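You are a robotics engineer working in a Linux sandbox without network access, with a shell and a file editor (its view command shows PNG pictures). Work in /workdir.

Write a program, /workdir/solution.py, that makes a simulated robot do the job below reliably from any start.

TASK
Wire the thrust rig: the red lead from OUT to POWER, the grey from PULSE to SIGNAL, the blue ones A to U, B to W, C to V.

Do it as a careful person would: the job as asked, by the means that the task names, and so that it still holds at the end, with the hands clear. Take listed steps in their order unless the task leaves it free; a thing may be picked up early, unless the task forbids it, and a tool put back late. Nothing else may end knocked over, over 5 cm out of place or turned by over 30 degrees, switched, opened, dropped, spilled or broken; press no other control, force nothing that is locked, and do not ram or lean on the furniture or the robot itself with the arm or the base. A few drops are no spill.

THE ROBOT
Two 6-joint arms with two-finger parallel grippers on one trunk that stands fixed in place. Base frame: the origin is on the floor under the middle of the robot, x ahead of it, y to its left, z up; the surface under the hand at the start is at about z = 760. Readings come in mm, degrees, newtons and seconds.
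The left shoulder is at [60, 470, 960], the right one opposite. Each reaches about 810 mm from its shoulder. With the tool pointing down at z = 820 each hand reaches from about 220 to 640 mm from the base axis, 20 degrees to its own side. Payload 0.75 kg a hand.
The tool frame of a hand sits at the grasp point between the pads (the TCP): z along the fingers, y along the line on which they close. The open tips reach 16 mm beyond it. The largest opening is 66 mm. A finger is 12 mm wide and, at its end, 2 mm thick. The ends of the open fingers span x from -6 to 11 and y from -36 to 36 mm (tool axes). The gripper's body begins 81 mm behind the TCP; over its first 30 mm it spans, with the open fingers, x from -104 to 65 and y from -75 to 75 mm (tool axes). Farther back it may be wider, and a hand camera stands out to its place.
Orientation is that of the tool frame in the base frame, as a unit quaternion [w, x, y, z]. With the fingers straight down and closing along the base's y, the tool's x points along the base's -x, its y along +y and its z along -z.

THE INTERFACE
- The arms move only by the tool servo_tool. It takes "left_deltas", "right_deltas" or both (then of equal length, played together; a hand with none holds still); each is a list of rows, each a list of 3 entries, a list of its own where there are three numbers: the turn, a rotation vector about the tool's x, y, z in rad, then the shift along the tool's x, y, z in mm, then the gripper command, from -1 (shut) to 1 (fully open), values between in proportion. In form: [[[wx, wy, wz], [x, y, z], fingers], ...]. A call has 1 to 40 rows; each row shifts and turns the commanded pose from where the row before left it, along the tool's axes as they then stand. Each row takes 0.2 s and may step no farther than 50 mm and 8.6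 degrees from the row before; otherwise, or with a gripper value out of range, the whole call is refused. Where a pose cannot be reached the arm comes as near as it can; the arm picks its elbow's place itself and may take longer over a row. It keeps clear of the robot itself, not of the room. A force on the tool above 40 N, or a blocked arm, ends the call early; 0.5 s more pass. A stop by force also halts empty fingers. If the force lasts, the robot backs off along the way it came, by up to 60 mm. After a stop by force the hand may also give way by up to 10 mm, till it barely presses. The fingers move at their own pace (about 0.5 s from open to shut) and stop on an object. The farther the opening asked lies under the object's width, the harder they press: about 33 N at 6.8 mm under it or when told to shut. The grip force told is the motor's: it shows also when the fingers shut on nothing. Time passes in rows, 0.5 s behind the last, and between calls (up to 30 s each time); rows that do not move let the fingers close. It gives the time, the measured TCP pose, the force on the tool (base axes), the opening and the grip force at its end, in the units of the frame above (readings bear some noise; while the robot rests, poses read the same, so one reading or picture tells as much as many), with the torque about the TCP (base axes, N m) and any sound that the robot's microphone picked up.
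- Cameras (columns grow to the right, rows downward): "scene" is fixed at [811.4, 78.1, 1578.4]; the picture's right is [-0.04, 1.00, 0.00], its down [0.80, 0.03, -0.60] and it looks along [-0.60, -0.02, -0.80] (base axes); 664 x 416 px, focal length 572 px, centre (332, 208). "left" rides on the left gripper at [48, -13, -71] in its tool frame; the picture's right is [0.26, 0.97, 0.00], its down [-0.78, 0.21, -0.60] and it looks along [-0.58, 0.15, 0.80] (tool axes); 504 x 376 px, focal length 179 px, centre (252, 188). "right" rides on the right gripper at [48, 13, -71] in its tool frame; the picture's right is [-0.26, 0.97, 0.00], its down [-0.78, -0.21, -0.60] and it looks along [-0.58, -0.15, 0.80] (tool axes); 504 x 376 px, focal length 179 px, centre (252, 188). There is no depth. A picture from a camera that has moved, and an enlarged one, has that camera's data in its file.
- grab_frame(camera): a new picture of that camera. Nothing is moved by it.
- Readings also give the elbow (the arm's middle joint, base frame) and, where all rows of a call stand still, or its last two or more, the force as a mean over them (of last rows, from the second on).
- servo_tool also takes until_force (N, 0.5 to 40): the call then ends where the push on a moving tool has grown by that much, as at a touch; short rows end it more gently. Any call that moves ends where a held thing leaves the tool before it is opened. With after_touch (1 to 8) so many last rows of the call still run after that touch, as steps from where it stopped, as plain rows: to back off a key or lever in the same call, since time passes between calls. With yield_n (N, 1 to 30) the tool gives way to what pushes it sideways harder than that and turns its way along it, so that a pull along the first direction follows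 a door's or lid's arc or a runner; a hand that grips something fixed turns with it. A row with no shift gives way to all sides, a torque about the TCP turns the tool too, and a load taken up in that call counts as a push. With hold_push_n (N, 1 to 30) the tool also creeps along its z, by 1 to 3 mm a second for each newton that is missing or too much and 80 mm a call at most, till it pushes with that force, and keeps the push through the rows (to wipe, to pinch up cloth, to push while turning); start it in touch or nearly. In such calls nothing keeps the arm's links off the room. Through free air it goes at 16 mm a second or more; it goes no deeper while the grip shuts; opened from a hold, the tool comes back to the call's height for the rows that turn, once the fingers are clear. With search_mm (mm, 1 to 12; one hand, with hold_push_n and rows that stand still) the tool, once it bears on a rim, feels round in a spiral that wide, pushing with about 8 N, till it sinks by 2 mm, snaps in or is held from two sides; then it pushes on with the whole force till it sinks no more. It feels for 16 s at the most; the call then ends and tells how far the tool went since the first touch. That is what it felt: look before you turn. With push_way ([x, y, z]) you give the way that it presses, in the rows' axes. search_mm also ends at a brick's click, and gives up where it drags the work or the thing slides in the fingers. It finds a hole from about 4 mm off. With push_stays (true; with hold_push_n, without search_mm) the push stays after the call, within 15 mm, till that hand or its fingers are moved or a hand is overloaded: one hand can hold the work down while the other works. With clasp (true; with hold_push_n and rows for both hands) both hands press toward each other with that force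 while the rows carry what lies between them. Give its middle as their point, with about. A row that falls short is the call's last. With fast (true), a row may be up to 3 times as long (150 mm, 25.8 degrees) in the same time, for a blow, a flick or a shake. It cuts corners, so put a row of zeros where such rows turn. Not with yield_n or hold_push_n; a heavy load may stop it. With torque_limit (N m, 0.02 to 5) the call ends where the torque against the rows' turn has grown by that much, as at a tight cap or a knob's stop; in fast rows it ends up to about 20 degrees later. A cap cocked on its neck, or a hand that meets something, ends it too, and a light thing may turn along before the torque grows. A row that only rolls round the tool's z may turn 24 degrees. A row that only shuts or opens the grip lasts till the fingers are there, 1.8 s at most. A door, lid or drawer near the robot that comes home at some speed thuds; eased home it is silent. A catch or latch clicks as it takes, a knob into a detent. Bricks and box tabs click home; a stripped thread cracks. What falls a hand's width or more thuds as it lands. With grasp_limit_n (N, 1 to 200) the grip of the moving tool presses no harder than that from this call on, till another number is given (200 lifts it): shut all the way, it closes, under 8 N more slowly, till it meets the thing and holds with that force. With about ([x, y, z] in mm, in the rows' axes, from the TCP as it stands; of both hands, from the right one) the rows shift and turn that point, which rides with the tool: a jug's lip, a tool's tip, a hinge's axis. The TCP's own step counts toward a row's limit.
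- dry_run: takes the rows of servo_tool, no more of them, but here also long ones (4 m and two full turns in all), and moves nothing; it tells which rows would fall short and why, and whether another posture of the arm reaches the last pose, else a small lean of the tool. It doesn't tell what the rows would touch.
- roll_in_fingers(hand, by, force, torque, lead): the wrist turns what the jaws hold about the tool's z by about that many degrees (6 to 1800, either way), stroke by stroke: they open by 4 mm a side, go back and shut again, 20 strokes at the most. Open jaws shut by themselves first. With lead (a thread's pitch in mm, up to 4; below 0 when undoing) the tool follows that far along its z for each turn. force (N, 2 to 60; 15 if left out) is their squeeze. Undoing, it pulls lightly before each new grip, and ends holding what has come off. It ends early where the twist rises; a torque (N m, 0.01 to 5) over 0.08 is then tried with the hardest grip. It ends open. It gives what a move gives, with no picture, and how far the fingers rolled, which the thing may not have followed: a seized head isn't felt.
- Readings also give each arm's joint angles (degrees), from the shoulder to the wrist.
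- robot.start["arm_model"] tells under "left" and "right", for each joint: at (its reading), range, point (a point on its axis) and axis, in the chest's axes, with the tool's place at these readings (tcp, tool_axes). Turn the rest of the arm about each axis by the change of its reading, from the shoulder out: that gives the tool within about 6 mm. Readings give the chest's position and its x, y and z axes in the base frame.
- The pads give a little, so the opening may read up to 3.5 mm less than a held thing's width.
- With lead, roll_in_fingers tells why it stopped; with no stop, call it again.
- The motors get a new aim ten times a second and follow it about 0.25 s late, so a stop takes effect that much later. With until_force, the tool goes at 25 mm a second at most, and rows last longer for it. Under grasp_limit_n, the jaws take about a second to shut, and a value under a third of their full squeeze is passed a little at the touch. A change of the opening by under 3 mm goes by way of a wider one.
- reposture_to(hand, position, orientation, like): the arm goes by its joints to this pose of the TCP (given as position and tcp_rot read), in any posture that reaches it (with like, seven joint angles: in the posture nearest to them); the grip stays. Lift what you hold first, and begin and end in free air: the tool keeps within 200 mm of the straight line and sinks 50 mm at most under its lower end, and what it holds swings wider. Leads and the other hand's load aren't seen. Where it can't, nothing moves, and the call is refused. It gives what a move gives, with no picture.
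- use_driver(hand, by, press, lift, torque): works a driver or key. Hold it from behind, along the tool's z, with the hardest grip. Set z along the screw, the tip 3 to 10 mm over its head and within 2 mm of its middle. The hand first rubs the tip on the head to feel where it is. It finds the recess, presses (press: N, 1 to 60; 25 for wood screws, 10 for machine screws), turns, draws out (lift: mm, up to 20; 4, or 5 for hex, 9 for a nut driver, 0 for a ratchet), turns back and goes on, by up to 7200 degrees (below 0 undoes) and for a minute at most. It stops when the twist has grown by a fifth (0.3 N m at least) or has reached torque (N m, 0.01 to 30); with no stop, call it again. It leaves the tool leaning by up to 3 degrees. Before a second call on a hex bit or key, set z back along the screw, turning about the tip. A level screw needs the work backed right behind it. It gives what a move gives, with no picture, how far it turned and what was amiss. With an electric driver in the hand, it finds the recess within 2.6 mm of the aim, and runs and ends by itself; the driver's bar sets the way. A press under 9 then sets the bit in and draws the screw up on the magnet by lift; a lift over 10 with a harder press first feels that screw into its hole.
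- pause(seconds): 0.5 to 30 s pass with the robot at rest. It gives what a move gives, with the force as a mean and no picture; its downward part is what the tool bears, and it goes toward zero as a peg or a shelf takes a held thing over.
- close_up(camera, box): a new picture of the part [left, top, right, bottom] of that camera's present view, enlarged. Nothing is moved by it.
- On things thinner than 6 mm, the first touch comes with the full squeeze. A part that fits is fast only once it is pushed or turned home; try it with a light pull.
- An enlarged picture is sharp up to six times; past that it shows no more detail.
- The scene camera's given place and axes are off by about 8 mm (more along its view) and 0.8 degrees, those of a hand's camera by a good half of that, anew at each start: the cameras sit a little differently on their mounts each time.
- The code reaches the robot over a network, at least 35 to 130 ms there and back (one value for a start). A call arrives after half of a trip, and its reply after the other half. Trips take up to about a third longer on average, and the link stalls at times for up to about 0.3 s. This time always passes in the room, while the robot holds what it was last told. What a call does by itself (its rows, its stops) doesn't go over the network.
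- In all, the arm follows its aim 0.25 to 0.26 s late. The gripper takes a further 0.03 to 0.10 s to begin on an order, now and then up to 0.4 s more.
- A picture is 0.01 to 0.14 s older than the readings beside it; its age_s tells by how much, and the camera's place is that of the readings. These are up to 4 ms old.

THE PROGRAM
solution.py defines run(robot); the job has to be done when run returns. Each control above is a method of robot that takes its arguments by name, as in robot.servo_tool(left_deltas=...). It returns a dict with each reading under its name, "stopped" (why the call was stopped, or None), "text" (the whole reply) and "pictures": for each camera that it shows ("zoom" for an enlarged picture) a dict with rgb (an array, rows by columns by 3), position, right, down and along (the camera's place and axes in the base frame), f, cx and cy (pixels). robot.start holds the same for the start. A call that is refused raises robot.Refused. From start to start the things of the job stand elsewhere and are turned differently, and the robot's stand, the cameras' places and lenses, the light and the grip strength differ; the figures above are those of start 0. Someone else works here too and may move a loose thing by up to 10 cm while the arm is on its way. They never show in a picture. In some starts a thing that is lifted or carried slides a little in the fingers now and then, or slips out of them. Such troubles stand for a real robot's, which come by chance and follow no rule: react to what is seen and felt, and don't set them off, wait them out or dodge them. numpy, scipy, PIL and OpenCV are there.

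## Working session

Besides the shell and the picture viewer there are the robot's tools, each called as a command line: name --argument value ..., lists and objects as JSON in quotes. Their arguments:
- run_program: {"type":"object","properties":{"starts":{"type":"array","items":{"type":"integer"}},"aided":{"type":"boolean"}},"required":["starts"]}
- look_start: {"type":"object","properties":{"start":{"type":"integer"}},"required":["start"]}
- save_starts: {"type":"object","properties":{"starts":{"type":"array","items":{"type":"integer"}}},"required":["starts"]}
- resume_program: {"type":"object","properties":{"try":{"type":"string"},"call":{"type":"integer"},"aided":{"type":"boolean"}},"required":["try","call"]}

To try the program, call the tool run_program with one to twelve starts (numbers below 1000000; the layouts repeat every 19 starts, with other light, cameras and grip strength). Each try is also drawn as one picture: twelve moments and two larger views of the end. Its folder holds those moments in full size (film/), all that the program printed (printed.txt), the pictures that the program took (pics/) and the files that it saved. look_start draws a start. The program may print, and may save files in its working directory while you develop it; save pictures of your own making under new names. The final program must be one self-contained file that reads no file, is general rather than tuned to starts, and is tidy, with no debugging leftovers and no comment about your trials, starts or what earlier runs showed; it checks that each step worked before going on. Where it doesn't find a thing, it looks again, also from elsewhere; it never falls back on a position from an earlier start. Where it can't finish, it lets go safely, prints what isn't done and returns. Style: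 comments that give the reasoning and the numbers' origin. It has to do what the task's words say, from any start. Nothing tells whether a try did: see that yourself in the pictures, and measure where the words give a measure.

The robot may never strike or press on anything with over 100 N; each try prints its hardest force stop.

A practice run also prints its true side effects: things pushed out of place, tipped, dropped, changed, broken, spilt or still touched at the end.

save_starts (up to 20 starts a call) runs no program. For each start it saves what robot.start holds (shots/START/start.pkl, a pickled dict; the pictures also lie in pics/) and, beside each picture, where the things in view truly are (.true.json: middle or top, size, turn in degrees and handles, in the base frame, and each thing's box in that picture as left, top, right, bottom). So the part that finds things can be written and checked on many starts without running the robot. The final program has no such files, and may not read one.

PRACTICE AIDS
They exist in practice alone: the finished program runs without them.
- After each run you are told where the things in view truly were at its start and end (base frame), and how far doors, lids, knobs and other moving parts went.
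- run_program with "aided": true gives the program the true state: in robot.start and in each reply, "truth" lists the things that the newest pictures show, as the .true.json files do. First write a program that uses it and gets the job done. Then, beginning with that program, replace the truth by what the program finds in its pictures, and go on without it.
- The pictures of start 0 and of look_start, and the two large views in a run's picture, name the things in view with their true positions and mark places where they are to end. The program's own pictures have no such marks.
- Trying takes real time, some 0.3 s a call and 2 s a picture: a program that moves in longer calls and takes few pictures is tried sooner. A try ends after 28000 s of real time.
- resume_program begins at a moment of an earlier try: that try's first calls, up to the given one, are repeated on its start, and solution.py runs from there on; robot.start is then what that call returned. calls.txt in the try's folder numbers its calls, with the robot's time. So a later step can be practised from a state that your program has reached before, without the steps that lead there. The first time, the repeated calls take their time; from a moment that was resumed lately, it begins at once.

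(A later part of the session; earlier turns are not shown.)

run_program --starts '[285,286,287,288,289,290,291,292,293,294,295,296]'

```text
start 285: the program ran to its end; ended at 1034 s after 800 calls; force stops 0; side effects: none; picture: runs/034_start285/film.png
truly, at the start (base frame, mm): red rig lead middle [377.0, 275.0, 762.0]; red rig plug middle [346.0, 374.0, 766.0], turned 116.0 degrees; red rig plug middle [385.0, 379.0, 766.0], turned 84.0 degrees; grey rig lead middle [315.0, 238.0, 762.0]; grey rig plug middle [262.0, 330.0, 766.0], turned 94.0 degrees; grey rig plug middle [300.0, 343.0, 766.0], turned 121.0 degrees; blue rig lead middle [336.0, 7.0, 762.0]; blue rig plug middle [278.0, 95.0, 766.0], turned 97.0 degrees; blue rig plug middle [315.0, 111.0, 766.0], turned 125.0 degrees; blue rig lead middle [395.0, -219.0, 762.0]; blue rig plug middle [356.0, -124.0, 766.0], turned 82.0 degrees; blue rig plug middle [380.0, -114.0, 766.0], turned 126.0 degrees; blue rig lead middle [315.0, -192.0, 762.0]; blue rig plug middle [256.0, -101.0, 766.0], turned 105.0 degrees; blue rig plug middle [295.0, -92.0, 766.0], turned -155.0 degrees; fourth propeller nut middle [555.0, 428.0, 869.0], turned -90.0 degrees
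truly, at the end (base frame, mm): red rig lead middle [319.0, 205.0, 779.0]; red rig plug middle [411.0, 285.0, 796.0], turned 168.0 degrees; red rig plug middle [412.0, 124.0, 796.0], turned -106.0 degrees; grey rig lead middle [313.0, 139.0, 779.0]; grey rig plug middle [413.0, 195.0, 796.0], turned -117.0 degrees; grey rig plug middle [414.0, 82.0, 796.0], turned -110.0 degrees; blue rig lead middle [317.0, -36.0, 778.0]; blue rig plug middle [413.0, 40.0, 796.0], turned -119.0 degrees; blue rig plug middle [412.0, -111.0, 796.0], turned -74.0 degrees; blue rig lead middle [313.0, -99.0, 780.0]; blue rig plug middle [413.0, -44.0, 796.0], turned 96.0 degrees; blue rig plug middle [412.0, -155.0, 796.0], turned -170.0 degrees; blue rig lead middle [324.0, -99.0, 781.0]; blue rig plug middle [412.0, -2.0, 796.0], turned 87.0 degrees; blue rig plug middle [412.0, -199.0, 796.0], turned 125.0 degrees; motor arm middle [333.0, -504.0, 754.0], turned 2.0 degrees
truly, parts that move: transmitter bind button slides from 0 (shut) to 2 (open) mm: -0 at the start, -0 to -0 on the way, -0 at the end; fourth motor turns from 0 (shut) to 360 (open) degrees: 0 at the start, 0 to 0 on the way, 0 at the end
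All five leads are wired.

start 286: the program ran to its end; ended at 1100 s after 806 calls; force stops 0; side effects: none; picture: runs/034_start286/film.png
truly, at the start (base frame, mm): red rig lead middle [453.0, 235.0, 762.0]; red rig plug middle [429.0, 326.0, 766.0], turned 127.0 degrees; red rig plug middle [466.0, 341.0, 766.0], turned 64.0 degrees; grey rig lead middle [351.0, 248.0, 762.0]; grey rig plug middle [327.0, 351.0, 766.0], turned 77.0 degrees; grey rig plug middle [367.0, 353.0, 766.0], turned 104.0 degrees; blue rig lead middle [369.0, -82.0, 762.0]; blue rig plug middle [342.0, 20.0, 766.0], turned 78.0 degrees; blue rig plug middle [382.0, 23.0, 766.0], turned 106.0 degrees; blue rig lead middle [436.0, -269.0, 762.0]; blue rig plug middle [398.0, -170.0, 766.0], turned 84.0 degrees; blue rig plug middle [438.0, -164.0, 766.0], turned 112.0 degrees; blue rig lead middle [310.0, -231.0, 762.0]; blue rig plug middle [297.0, -127.0, 766.0], turned 71.0 degrees; blue rig plug middle [337.0, -129.0, 766.0], turned 99.0 degrees; sponge middle [625.0, -25.0, 769.0]
truly, at the end (base frame, mm): red rig lead middle [372.0, 167.0, 779.0]; red rig plug middle [461.0, 235.0, 796.0], turned -159.0 degrees; red rig plug middle [461.0, 75.0, 796.0], turned -93.0 degrees; grey rig lead middle [363.0, 90.0, 778.0]; grey rig plug middle [464.0, 145.0, 796.0], turned -160.0 degrees; grey rig plug middle [463.0, 32.0, 796.0], turned -87.0 degrees; blue rig lead middle [367.0, -85.0, 778.0]; blue rig plug middle [463.0, -10.0, 796.0], turned 91.0 degrees; blue rig plug middle [462.0, -161.0, 796.0], turned -121.0 degrees; blue rig lead middle [363.0, -150.0, 780.0]; blue rig plug middle [462.0, -94.0, 796.0], turned 120.0 degrees; blue rig plug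 middle [463.0, -205.0, 796.0], turned 142.0 degrees; blue rig lead middle [374.0, -149.0, 781.0]; blue rig plug middle [462.0, -52.0, 796.0], turned 92.0 degrees; blue rig plug middle [462.0, -249.0, 796.0], turned 145.0 degrees; motor arm middle [383.0, -554.0, 754.0], turned 2.0 degrees
truly, parts that move: transmitter bind button slides from 0 (shut) to 2 (open) mm: -0 at the start, -0 to -0 on the way, -0 at the end; fourth motor turns from 0 (shut) to 360 (open) degrees: 0 at the start, 0 to 0 on the way, 0 at the end
All five leads are wired.

start 287: the program ran to its end; ended at 1140 s after 852 calls; force stops 0; side effects: none; picture: runs/034_start287/film.png
truly, at the start (base frame, mm): red rig lead middle [440.0, 233.0, 762.0]; red rig plug middle [449.0, 323.0, 766.0], turned 109.0 degrees; red rig plug middle [489.0, 325.0, 766.0], turned 23.0 degrees; grey rig lead middle [291.0, 156.0, 762.0]; grey rig plug middle [308.0, 262.0, 766.0], turned 34.0 degrees; grey rig plug middle [345.0, 248.0, 766.0], turned 63.0 degrees; blue rig lead middle [340.0, -89.0, 762.0]; blue rig plug middle [319.0, 15.0, 766.0], turned 76.0 degrees; blue rig plug middle [359.0, 15.0, 766.0], turned 103.0 degrees; blue rig lead middle [419.0, -248.0, 762.0]; blue rig plug middle [402.0, -144.0, 766.0], turned 73.0 degrees; blue rig plug middle [442.0, -145.0, 766.0], turned 101.0 degrees; blue rig lead middle [319.0, -154.0, 763.0]; blue rig plug middle [306.0, -49.0, 766.0], turned 16.0 degrees; blue rig plug middle [346.0, -52.0, 766.0], turned -70.0 degrees; transmitter bind button middle [674.0, 107.0, 802.0], slid to -0.0 (shut 0.0, open 2.0)
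truly, at the end (base frame, mm): red rig lead middle [375.0, 167.0, 782.0]; red rig plug middle [461.0, 235.0, 796.0], turned -148.0 degrees; red rig plug middle [461.0, 74.0, 796.0], turned -90.0 degrees; grey rig lead middle [363.0, 90.0, 778.0]; grey rig plug middle [464.0, 145.0, 796.0], turned 156.0 degrees; grey rig plug middle [463.0, 32.0, 796.0], turned -88.0 degrees; blue rig lead middle [367.0, -85.0, 778.0]; blue rig plug middle [462.0, -161.0, 796.0], turned 82.0 degrees; blue rig lead middle [363.0, -150.0, 779.0]; blue rig plug middle [463.0, -94.0, 796.0], turned 52.0 degrees; blue rig plug middle [463.0, -205.0, 796.0], turned -154.0 degrees; blue rig lead middle [374.0, -150.0, 780.0]; blue rig plug middle [463.0, -52.0, 796.0], turned 91.0 degrees; blue rig plug middle [463.0, -249.0, 796.0], turned 122.0 degrees; motor arm middle [383.0, -554.0, 754.0], turned 2.0 degrees; motor arm middle [387.0, -613.0, 754.0], turned -3.0 degrees
truly, parts that move: transmitter bind button slides from 0 (shut) to 2 (open) mm: -0 at the start, -0 to -0 on the way, -0 at the end; fourth motor turns from 0 (shut) to 360 (open) degrees: 0 at the start, 0 to 0 on the way, 0 at the end
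All five leads are wired.

start 288: the program ran to its end; ended at 1132 s after 808 calls; force stops 0; side effects: none; picture: runs/034_start288/film.png
truly, at the start (base frame, mm): red rig lead middle [429.0, 234.0, 762.0]; red rig plug middle [451.0, 331.0, 766.0], turned 77.0 degrees; red rig plug middle [490.0, 320.0, 766.0], turned -5.0 degrees; grey rig lead middle [326.0, 179.0, 762.0]; grey rig plug middle [302.0, 283.0, 766.0], turned 77.0 degrees; grey rig plug middle [342.0, 285.0, 766.0], turned 104.0 degrees; blue rig lead middle [407.0, -106.0, 762.0]; blue rig plug middle [384.0, -12.0, 766.0], turned 74.0 degrees; blue rig plug middle [424.0, -9.0, 766.0], turned 33.0 degrees; blue rig lead middle [441.0, -265.0, 762.0]; blue rig plug middle [397.0, -169.0, 766.0], turned 70.0 degrees; blue rig plug middle [435.0, -160.0, 766.0], turned 144.0 degrees; blue rig lead middle [352.0, -188.0, 762.0]; blue rig plug middle [311.0, -90.0, 766.0], turned 84.0 degrees; blue rig plug middle [351.0, -82.0, 766.0], turned -15.0 degrees; sponge middle [625.0, -25.0, 769.0]
truly, at the end (base frame, mm): red rig lead middle [371.0, 163.0, 779.0]; red rig plug middle [461.0, 235.0, 796.0], turned 145.0 degrees; red rig plug middle [462.0, 74.0, 796.0], turned 159.0 degrees; grey rig lead middle [363.0, 88.0, 779.0]; grey rig plug middle [463.0, 145.0, 796.0], turned 164.0 degrees; grey rig plug middle [464.0, 32.0, 796.0], turned -92.0 degrees; blue rig lead middle [372.0, -81.0, 779.0]; blue rig plug middle [463.0, -10.0, 796.0], turned 92.0 degrees; blue rig plug middle [463.0, -161.0, 796.0], turned 43.0 degrees; blue rig lead middle [363.0, -150.0, 779.0]; blue rig plug middle [463.0, -94.0, 796.0], turned 141.0 degrees; blue rig plug middle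 [462.0, -205.0, 796.0], turned 122.0 degrees; blue rig lead middle [375.0, -150.0, 778.0]; blue rig plug middle [463.0, -52.0, 796.0], turned 92.0 degrees; blue rig plug middle [463.0, -249.0, 796.0], turned 177.0 degrees; motor arm middle [383.0, -554.0, 754.0], turned 2.0 degrees
truly, parts that move: transmitter bind button slides from 0 (shut) to 2 (open) mm: -0 at the start, -0 to -0 on the way, -0 at the end; fourth motor turns from 0 (shut) to 360 (open) degrees: 0 at the start, 0 to 0 on the way, 0 at the end
All five leads are wired.

start 289: the program ran to its end; ended at 1162 s after 854 calls; force stops 0; side effects: none; picture: runs/034_start289/film.png
truly, at the start (base frame, mm): red rig lead middle [419.0, 159.0, 764.0]; red rig plug middle [433.0, 265.0, 766.0], turned 91.0 degrees; red rig plug middle [466.0, 243.0, 766.0], turned 38.0 degrees; grey rig lead middle [377.0, 72.0, 762.0]; grey rig plug middle [357.0, 177.0, 766.0], turned 73.0 degrees; grey rig plug middle [397.0, 177.0, 766.0], turned 89.0 degrees; blue rig lead middle [430.0, -101.0, 762.0]; blue rig plug middle [426.0, 6.0, 766.0], turned 67.0 degrees; blue rig plug middle [462.0, -12.0, 766.0], turned 40.0 degrees; blue rig lead middle [436.0, -217.0, 762.0]; blue rig plug middle [367.0, -136.0, 766.0], turned 142.0 degrees; blue rig plug middle [406.0, -131.0, 766.0], turned 58.0 degrees; blue rig lead middle [418.0, -340.0, 762.0]; blue rig plug middle [383.0, -240.0, 766.0], turned 82.0 degrees; blue rig plug middle [422.0, -234.0, 766.0], turned 92.0 degrees
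truly, at the end (base frame, mm): red rig lead middle [421.0, 96.0, 780.0]; red rig plug middle [511.0, 185.0, 796.0], turned -134.0 degrees; red rig plug middle [512.0, 24.0, 796.0], turned -93.0 degrees; grey rig lead middle [413.0, 38.0, 780.0]; grey rig plug middle [513.0, 95.0, 796.0], turned -89.0 degrees; grey rig plug middle [514.0, -18.0, 796.0], turned -91.0 degrees; blue rig lead middle [419.0, -146.0, 777.0]; blue rig plug middle [512.0, -60.0, 796.0], turned 89.0 degrees; blue rig plug middle [512.0, -211.0, 796.0], turned -157.0 degrees; blue rig lead middle [418.0, -218.0, 779.0]; blue rig plug middle [513.0, -144.0, 796.0], turned -26.0 degrees; blue rig plug middle [513.0, -255.0, 796.0], turned 128.0 degrees; blue rig lead middle [424.0, -199.0, 780.0]; blue rig plug middle [512.0, -102.0, 796.0], turned 88.0 degrees; blue rig plug middle [512.0, -299.0, 796.0], turned 122.0 degrees; motor arm middle [433.0, -604.0, 754.0], turned 2.0 degrees
truly, parts that move: fourth motor turns from 0 (shut) to 360 (open) degrees: 0 at the start, 0 to 0 on the way, 0 at the end; transmitter bind button slides from 0 (shut) to 2 (open) mm: -0 at the start, -0 to -0 on the way, -0 at the end
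All five leads are wired.

start 290: the program ran to its end; ended at 1212 s after 899 calls; force stops 0; side effects: none; picture: runs/034_start290/film.png
truly, at the start (base frame, mm): red rig lead middle [442.0, 310.0, 762.0]; red rig plug middle [469.0, 411.0, 766.0], turned 84.0 degrees; red rig plug middle [505.0, 393.0, 766.0], turned 52.0 degrees; grey rig lead middle [359.0, 113.0, 762.0]; grey rig plug middle [353.0, 219.0, 766.0], turned 67.0 degrees; grey rig plug middle [393.0, 214.0, 766.0], turned 95.0 degrees; blue rig lead middle [467.0, -35.0, 767.0]; blue rig plug middle [441.0, 26.0, 766.0], turned 58.0 degrees; blue rig plug middle [472.0, 50.0, 766.0], turned -145.0 degrees; blue rig lead middle [463.0, -182.0, 762.0]; blue rig plug middle [448.0, -78.0, 766.0], turned 49.0 degrees; blue rig plug middle [488.0, -80.0, 766.0], turned 111.0 degrees; blue rig lead middle [360.0, -154.0, 762.0]; blue rig plug middle [351.0, -48.0, 766.0], turned 67.0 degrees; blue rig plug middle [391.0, -53.0, 766.0], turned 98.0 degrees
truly, at the end (base frame, mm): red rig lead middle [418.0, 205.0, 779.0]; red rig plug middle [511.0, 285.0, 796.0], turned 166.0 degrees; red rig plug middle [510.0, 124.0, 796.0], turned 177.0 degrees; grey rig lead middle [414.0, 139.0, 779.0]; grey rig plug middle [514.0, 195.0, 796.0], turned -101.0 degrees; grey rig plug middle [514.0, 82.0, 796.0], turned -91.0 degrees; blue rig lead middle [429.0, -18.0, 795.0]; blue rig plug middle [513.0, 40.0, 796.0], turned 91.0 degrees; blue rig plug middle [513.0, -111.0, 796.0], turned 93.0 degrees; blue rig lead middle [413.0, -100.0, 781.0]; blue rig plug middle [513.0, -44.0, 796.0], turned 92.0 degrees; blue rig plug middle [513.0, -155.0, 796.0], turned -172.0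 degrees; blue rig lead middle [424.0, -100.0, 782.0]; blue rig plug middle [512.0, -2.0, 796.0], turned 91.0 degrees; blue rig plug middle [512.0, -199.0, 796.0], turned 135.0 degrees; motor arm middle [433.0, -504.0, 754.0], turned 2.0 degrees
truly, parts that move: transmitter bind button slides from 0 (shut) to 2 (open) mm: -0 at the start, -0 to -0 on the way, -0 at the end; fourth motor turns from 0 (shut) to 360 (open) degrees: 0 at the start, 0 to 0 on the way, 0 at the end
All five leads are wired.

start 291: the program ran to its end; ended at 1272 s after 959 calls; force stops 0; side effects: none; picture: runs/034_start291/film.png
truly, at the start (base frame, mm): red rig lead middle [417.0, 243.0, 762.0]; red rig plug middle [388.0, 343.0, 766.0], turned 115.0 degrees; red rig plug middle [428.0, 346.0, 766.0], turned 83.0 degrees; grey rig lead middle [295.0, 160.0, 762.0]; grey rig plug middle [331.0, 261.0, 766.0], turned 30.0 degrees; grey rig plug middle [366.0, 240.0, 766.0], turned 38.0 degrees; blue rig lead middle [394.0, -76.0, 772.0]; blue rig plug middle [358.0, 1.0, 766.0], turned 91.0 degrees; blue rig plug middle [397.0, -7.0, 766.0], turned 135.0 degrees; blue rig lead middle [407.0, -210.0, 762.0]; blue rig plug middle [385.0, -106.0, 766.0], turned 71.0 degrees; blue rig plug middle [425.0, -106.0, 766.0], turned 95.0 degrees; blue rig lead middle [305.0, -156.0, 762.0]; blue rig plug middle [313.0, -50.0, 766.0], turned 57.0 degrees; blue rig plug middle [351.0, -61.0, 766.0], turned 67.0 degrees; sponge middle [625.0, 25.0, 769.0]
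truly, at the end (base frame, mm): red rig lead middle [368.0, 206.0, 781.0]; red rig plug middle [462.0, 285.0, 796.0], turned 175.0 degrees; red rig plug middle [462.0, 124.0, 796.0], turned 98.0 degrees; grey rig lead middle [363.0, 138.0, 779.0]; grey rig plug middle [464.0, 195.0, 796.0], turned 138.0 degrees; grey rig plug middle [464.0, 82.0, 796.0], turned -98.0 degrees; blue rig lead middle [381.0, -45.0, 783.0]; blue rig plug middle [462.0, 40.0, 796.0], turned 92.0 degrees; blue rig plug middle [462.0, -111.0, 796.0], turned 11.0 degrees; blue rig lead middle [363.0, -100.0, 779.0]; blue rig plug middle [463.0, -44.0, 796.0], turned 92.0 degrees; blue rig plug middle [463.0, -155.0, 796.0], turned 174.0 degrees; blue rig lead middle [375.0, -99.0, 778.0]; blue rig plug middle [462.0, -2.0, 796.0], turned 90.0 degrees; blue rig plug middle [463.0, -199.0, 796.0], turned 73.0 degrees; motor arm middle [383.0, -504.0, 754.0], turned 2.0 degrees
truly, parts that move: transmitter bind button slides from 0 (shut) to 2 (open) mm: -0 at the start, -0 to -0 on the way, -0 at the end; fourth motor turns from 0 (shut) to 360 (open) degrees: 0 at the start, 0 to 0 on the way, 0 at the end
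All five leads are wired.

start 292: the program ran to its end; ended at 1124 s after 814 calls; force stops 0; side effects: none; picture: runs/034_start292/film.png
truly, at the start (base frame, mm): red rig lead middle [440.0, 114.0, 762.0]; red rig plug middle [389.0, 199.0, 766.0], turned 133.0 degrees; red rig plug middle [423.0, 220.0, 766.0], turned 113.0 degrees; grey rig lead middle [273.0, 118.0, 762.0]; grey rig plug middle [309.0, 219.0, 766.0], turned -56.0 degrees; grey rig plug middle [343.0, 198.0, 766.0], turned -20.0 degrees; blue rig lead middle [363.0, -65.0, 763.0]; blue rig plug middle [357.0, 39.0, 766.0], turned 112.0 degrees; blue rig plug middle [389.0, 15.0, 766.0], turned 20.0 degrees; blue rig lead middle [360.0, -152.0, 763.0]; blue rig plug middle [306.0, -59.0, 766.0], turned 106.0 degrees; blue rig plug middle [345.0, -55.0, 766.0], turned 91.0 degrees; blue rig lead middle [310.0, -284.0, 762.0]; blue rig plug middle [307.0, -178.0, 766.0], turned 64.0 degrees; blue rig plug middle [346.0, -185.0, 766.0], turned 69.0 degrees
truly, at the end (base frame, mm): red rig lead middle [370.0, 161.0, 779.0]; red rig plug middle [461.0, 235.0, 796.0], turned 174.0 degrees; red rig plug middle [462.0, 74.0, 796.0], turned -102.0 degrees; grey rig lead middle [363.0, 89.0, 779.0]; grey rig plug middle [464.0, 145.0, 796.0], turned 138.0 degrees; grey rig plug middle [463.0, 32.0, 796.0], turned -90.0 degrees; blue rig lead middle [373.0, -101.0, 777.0]; blue rig plug middle [462.0, -10.0, 796.0], turned 91.0 degrees; blue rig plug middle [463.0, -161.0, 796.0], turned 131.0 degrees; blue rig lead middle [365.0, -162.0, 779.0]; blue rig plug middle [463.0, -94.0, 796.0], turned 118.0 degrees; blue rig plug middle [463.0, -205.0, 796.0], turned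 166.0 degrees; blue rig lead middle [374.0, -150.0, 780.0]; blue rig plug middle [463.0, -52.0, 796.0], turned 94.0 degrees; blue rig plug middle [463.0, -249.0, 796.0], turned 134.0 degrees; motor arm middle [383.0, -554.0, 754.0], turned 2.0 degrees
truly, parts that move: fourth motor turns from 0 (shut) to 360 (open) degrees: 0 at the start, 0 to 0 on the way, 0 at the end
All five leads are wired.

start 293: the program ran to its end; ended at 1176 s after 836 calls; force stops 0; side effects: none; picture: runs/034_start293/film.png
truly, at the start (base frame, mm): red rig lead middle [443.0, 115.0, 762.0]; red rig plug middle [393.0, 199.0, 766.0], turned 141.0 degrees; red rig plug middle [427.0, 221.0, 766.0], turned 115.0 degrees; grey rig lead middle [343.0, 193.0, 762.0]; grey rig plug middle [324.0, 298.0, 766.0], turned 74.0 degrees; grey rig plug middle [364.0, 298.0, 766.0], turned 101.0 degrees; blue rig lead middle [412.0, -117.0, 768.0]; blue rig plug middle [391.0, -49.0, 766.0], turned 28.0 degrees; blue rig plug middle [429.0, -37.0, 766.0], turned -46.0 degrees; blue rig lead middle [398.0, -252.0, 762.0]; blue rig plug middle [400.0, -147.0, 766.0], turned 89.0 degrees; blue rig plug middle [439.0, -155.0, 766.0], turned 72.0 degrees; blue rig lead middle [389.0, -320.0, 763.0]; blue rig plug middle [284.0, -279.0, 766.0], turned 165.0 degrees; blue rig plug middle [368.0, -206.0, 767.0], turned -66.0 degrees; fourth propeller nut middle [605.0, 378.0, 869.0], turned -90.0 degrees
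truly, at the end (base frame, mm): red rig lead middle [369.0, 162.0, 779.0]; red rig plug middle [461.0, 235.0, 796.0], turned -133.0 degrees; red rig plug middle [460.0, 74.0, 796.0], turned -145.0 degrees; grey rig lead middle [363.0, 88.0, 779.0]; grey rig plug middle [464.0, 145.0, 796.0], turned 135.0 degrees; grey rig plug middle [464.0, 32.0, 796.0], turned -92.0 degrees; blue rig lead middle [380.0, -81.0, 789.0]; blue rig plug middle [463.0, -11.0, 796.0], turned 91.0 degrees; blue rig plug middle [463.0, -161.0, 796.0], turned 97.0 degrees; blue rig lead middle [362.0, -149.0, 778.0]; blue rig plug middle [462.0, -94.0, 796.0], turned 35.0 degrees; blue rig plug middle [461.0, -205.0, 796.0], turned -67.0 degrees; blue rig lead middle [375.0, -150.0, 778.0]; blue rig plug middle [463.0, -52.0, 796.0], turned 89.0 degrees; blue rig plug middle [463.0, -249.0, 796.0], turned 90.0 degrees; motor arm middle [383.0, -554.0, 754.0], turned 2.0 degrees
truly, parts that move: transmitter bind button slides from 0 (shut) to 2 (open) mm: -0 at the start, -0 to -0 on the way, -0 at the end; fourth motor turns from 0 (shut) to 360 (open) degrees: 0 at the start, 0 to 0 on the way, 0 at the end
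All five leads are wired.

start 294: the program ran to its end; ended at 1174 s after 851 calls; force stops 0; side effects: none; picture: runs/034_start294/film.png
truly, at the start (base frame, mm): red rig lead middle [441.0, 85.0, 762.0]; red rig plug middle [388.0, 168.0, 766.0], turned 143.0 degrees; red rig plug middle [421.0, 190.0, 766.0], turned 118.0 degrees; grey rig lead middle [295.0, 105.0, 762.0]; grey rig plug middle [304.0, 211.0, 766.0], turned 56.0 degrees; grey rig plug middle [343.0, 200.0, 766.0], turned 84.0 degrees; blue rig lead middle [406.0, -37.0, 762.0]; blue rig plug middle [362.0, 59.0, 766.0], turned 88.0 degrees; blue rig plug middle [401.0, 68.0, 766.0], turned 116.0 degrees; blue rig lead middle [402.0, -259.0, 762.0]; blue rig plug middle [390.0, -154.0, 766.0], turned 70.0 degrees; blue rig plug middle [430.0, -157.0, 766.0], turned 98.0 degrees; blue rig lead middle [294.0, -312.0, 762.0]; blue rig plug middle [323.0, -210.0, 766.0], turned 32.0 degrees; blue rig plug middle [359.0, -229.0, 766.0], turned 47.0 degrees; sponge middle [625.0, -25.0, 769.0]
truly, at the end (base frame, mm): red rig lead middle [370.0, 161.0, 779.0]; red rig plug middle [462.0, 235.0, 796.0], turned -159.0 degrees; red rig plug middle [461.0, 74.0, 796.0], turned -99.0 degrees; grey rig lead middle [363.0, 90.0, 779.0]; grey rig plug middle [464.0, 145.0, 796.0], turned -95.0 degrees; grey rig plug middle [464.0, 32.0, 796.0], turned -90.0 degrees; blue rig lead middle [367.0, -85.0, 779.0]; blue rig plug middle [463.0, -10.0, 796.0], turned 91.0 degrees; blue rig plug middle [462.0, -161.0, 796.0], turned 151.0 degrees; blue rig lead middle [363.0, -150.0, 779.0]; blue rig plug middle [463.0, -94.0, 796.0], turned 66.0 degrees; blue rig plug middle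 [462.0, -205.0, 796.0], turned -145.0 degrees; blue rig lead middle [374.0, -150.0, 780.0]; blue rig plug middle [462.0, -52.0, 796.0], turned 92.0 degrees; blue rig plug middle [462.0, -249.0, 796.0], turned 101.0 degrees; motor arm middle [383.0, -554.0, 754.0], turned 2.0 degrees
truly, parts that move: fourth motor turns from 0 (shut) to 360 (open) degrees: 0 at the start, 0 to 0 on the way, 0 at the end; transmitter bind button slides from 0 (shut) to 2 (open) mm: -0 at the start, -0 to -0 on the way, -0 at the end
All five leads are wired.

start 295: the program ran to its end; ended at 1238 s after 900 calls; force stops 0; side effects: none; picture: runs/034_start295/film.png
truly, at the start (base frame, mm): red rig lead middle [332.0, 237.0, 762.0]; red rig plug middle [335.0, 341.0, 766.0], turned 79.0 degrees; red rig plug middle [374.0, 332.0, 766.0], turned -23.0 degrees; grey rig lead middle [343.0, 313.0, 768.0]; grey rig plug middle [270.0, 389.0, 766.0], turned 154.0 degrees; grey rig plug middle [307.0, 405.0, 766.0], turned -7.0 degrees; blue rig lead middle [347.0, 35.0, 762.0]; blue rig plug middle [337.0, 140.0, 766.0], turned 67.0 degrees; blue rig plug middle [377.0, 136.0, 766.0], turned 99.0 degrees; blue rig lead middle [300.0, -114.0, 762.0]; blue rig plug middle [259.0, -17.0, 766.0], turned 87.0 degrees; blue rig plug middle [298.0, -9.0, 766.0], turned 113.0 degrees; blue rig lead middle [293.0, -183.0, 763.0]; blue rig plug middle [251.0, -86.0, 766.0], turned 32.0 degrees; blue rig plug middle [290.0, -77.0, 766.0], turned -54.0 degrees; fourth propeller nut middle [555.0, 428.0, 869.0], turned -90.0 degrees
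truly, at the end (base frame, mm): red rig lead middle [319.0, 201.0, 779.0]; red rig plug middle [411.0, 285.0, 796.0], turned -138.0 degrees; red rig plug middle [411.0, 124.0, 796.0], turned 161.0 degrees; grey rig lead middle [318.0, 122.0, 780.0]; grey rig plug middle [414.0, 195.0, 796.0], turned -101.0 degrees; grey rig plug middle [414.0, 82.0, 796.0], turned 81.0 degrees; blue rig lead middle [317.0, -36.0, 779.0]; blue rig plug middle [413.0, 40.0, 796.0], turned -107.0 degrees; blue rig plug middle [413.0, -111.0, 796.0], turned 140.0 degrees; blue rig lead middle [360.0, -84.0, 820.0]; blue rig plug middle [412.0, -2.0, 796.0], turned 90.0 degrees; blue rig plug middle [413.0, -199.0, 796.0], turned -38.0 degrees; blue rig lead middle [313.0, -100.0, 779.0]; blue rig plug middle [412.0, -44.0, 796.0], turned -143.0 degrees; blue rig plug middle [413.0, -155.0, 796.0], turned 140.0 degrees; motor arm middle [333.0, -504.0, 754.0], turned 2.0 degrees
truly, parts that move: transmitter bind button slides from 0 (shut) to 2 (open) mm: -0 at the start, -0 to -0 on the way, -0 at the end; fourth motor turns from 0 (shut) to 360 (open) degrees: 0 at the start, 0 to 0 on the way, 0 at the end
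All five leads are wired.

start 296: the program ran to its end; ended at 1067 s after 813 calls; force stops 0; side effects: none; picture: runs/034_start296/film.png
truly, at the start (base frame, mm): red rig lead middle [440.0, 274.0, 762.0]; red rig plug middle [407.0, 369.0, 766.0], turned -92.0 degrees; red rig plug middle [442.0, 380.0, 766.0], turned 91.0 degrees; grey rig lead middle [369.0, 254.0, 762.0]; grey rig plug middle [323.0, 358.0, 766.0], turned 102.0 degrees; grey rig plug middle [371.0, 354.0, 766.0], turned -161.0 degrees; blue rig lead middle [386.0, 50.0, 762.0]; blue rig plug middle [324.0, 135.0, 766.0], turned 98.0 degrees; blue rig plug middle [360.0, 152.0, 766.0], turned 130.0 degrees; blue rig lead middle [312.0, -79.0, 762.0]; blue rig plug middle [321.0, 26.0, 766.0], turned 58.0 degrees; blue rig plug middle [359.0, 16.0, 766.0], turned 87.0 degrees; blue rig lead middle [347.0, -170.0, 763.0]; blue rig plug middle [324.0, -68.0, 767.0], turned -88.0 degrees; blue rig plug middle [364.0, -66.0, 766.0], turned 121.0 degrees; fourth propeller nut middle [605.0, 478.0, 869.0], turned -90.0 degrees
truly, at the end (base frame, mm): red rig lead middle [369.0, 255.0, 780.0]; red rig plug middle [461.0, 335.0, 796.0], turned -170.0 degrees; red rig plug middle [461.0, 174.0, 796.0], turned -166.0 degrees; grey rig lead middle [363.0, 190.0, 779.0]; grey rig plug middle [464.0, 245.0, 796.0], turned -120.0 degrees; grey rig plug middle [464.0, 132.0, 796.0], turned -113.0 degrees; blue rig lead middle [367.0, 15.0, 779.0]; blue rig plug middle [463.0, 90.0, 796.0], turned -121.0 degrees; blue rig plug middle [463.0, -61.0, 796.0], turned 96.0 degrees; blue rig lead middle [374.0, -49.0, 781.0]; blue rig plug middle [463.0, 48.0, 796.0],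 turned 92.0 degrees; blue rig plug middle [463.0, -149.0, 796.0], turned 150.0 degrees; blue rig lead middle [363.0, -49.0, 780.0]; blue rig plug middle [463.0, 6.0, 796.0], turned 91.0 degrees; blue rig plug middle [463.0, -105.0, 796.0], turned -166.0 degrees; motor arm middle [383.0, -454.0, 754.0], turned 2.0 degrees
truly, parts that move: fourth motor turns from 0 (shut) to 360 (open) degrees: 0 at the start, 0 to 0 on the way, 0 at the end
All five leads are wired.
```

```bash
cd /workdir; ls runs/034_start287 runs/034_start287/film; ls runs/034_start287/pics | tail -44 | head -44 | grep png | tr '\n' ' '; head -5 runs/034_start287/calls.txt | cut -c1-200; for d in runs/034_start*; do echo $d $(grep -ciE "left the tool" $d/calls.txt) $(grep -ciE "thud" $d/calls.txt) $(grep -ciE "stopped" $d/calls.txt); done; python3 - <<'E'
import glob,cv2,numpy as np
f=sorted(glob.glob('/workdir/runs/034_start287/pics/*.png'),key=lambda p:int(p.split('/')[-1].split('_')[0]))[-8:]
ims=[cv2.imread(p)[::-1,::-1] for p in f]
print([i.shape for i in ims])
ims=[cv2.resize(i,(504,376)) for i in ims]
cv2.imwrite('/workdir/v/m.png',np.vstack([np.hstack([ims[k+1],ims[k],ims[k+3],ims[k+2]]) for k in (0,4)]))
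E
```

```text
runs/034_start287:
calls.txt
film
film.png
pics
printed.txt
solution.py

runs/034_start287/film:
00_0s.png
01_36s.png
02_61s.png
03_109s.png
04_148s.png
05_237s.png
06_316s.png
07_451s.png
08_603s.png
09_838s.png
10_987s.png
11_1140s.png
852_zoom.png 856_zoom.png 879_zoom.png 880_zoom.png 881_zoom.png 882_zoom.png 884_zoom.png 885_zoom.png 886_zoom.png 887_zoom.png 889_zoom.png 890_zoom.png 891_zoom.png 892_zoom.png 894_zoom.png 895_zoom.png 896_zoom.png 897_zoom.png 899_zoom.png 900_zoom.png 901_zoom.png 902_zoom.png 1 3.4 s servo_tool
2 3.5 s grab_frame
3 3.7 s grab_frame
4 7.2 s servo_tool
5 7.2 s close_up
runs/034_start285 0 0 0
runs/034_start286 0 0 0
runs/034_start287 0 0 0
runs/034_start288 0 0 0
runs/034_start289 0 0 0
runs/034_start290 0 0 0
runs/034_start291 0 0 0
runs/034_start292 0 0 0
runs/034_start293 0 0 0
runs/034_start294 0 0 0
runs/034_start295 0 0 0
runs/034_start296 0 0 0
[(376, 504, 3), (376, 504, 3), (376, 504, 3), (376, 504, 3), (376, 504, 3), (376, 504, 3), (376, 504, 3), (376, 504, 3)]
```

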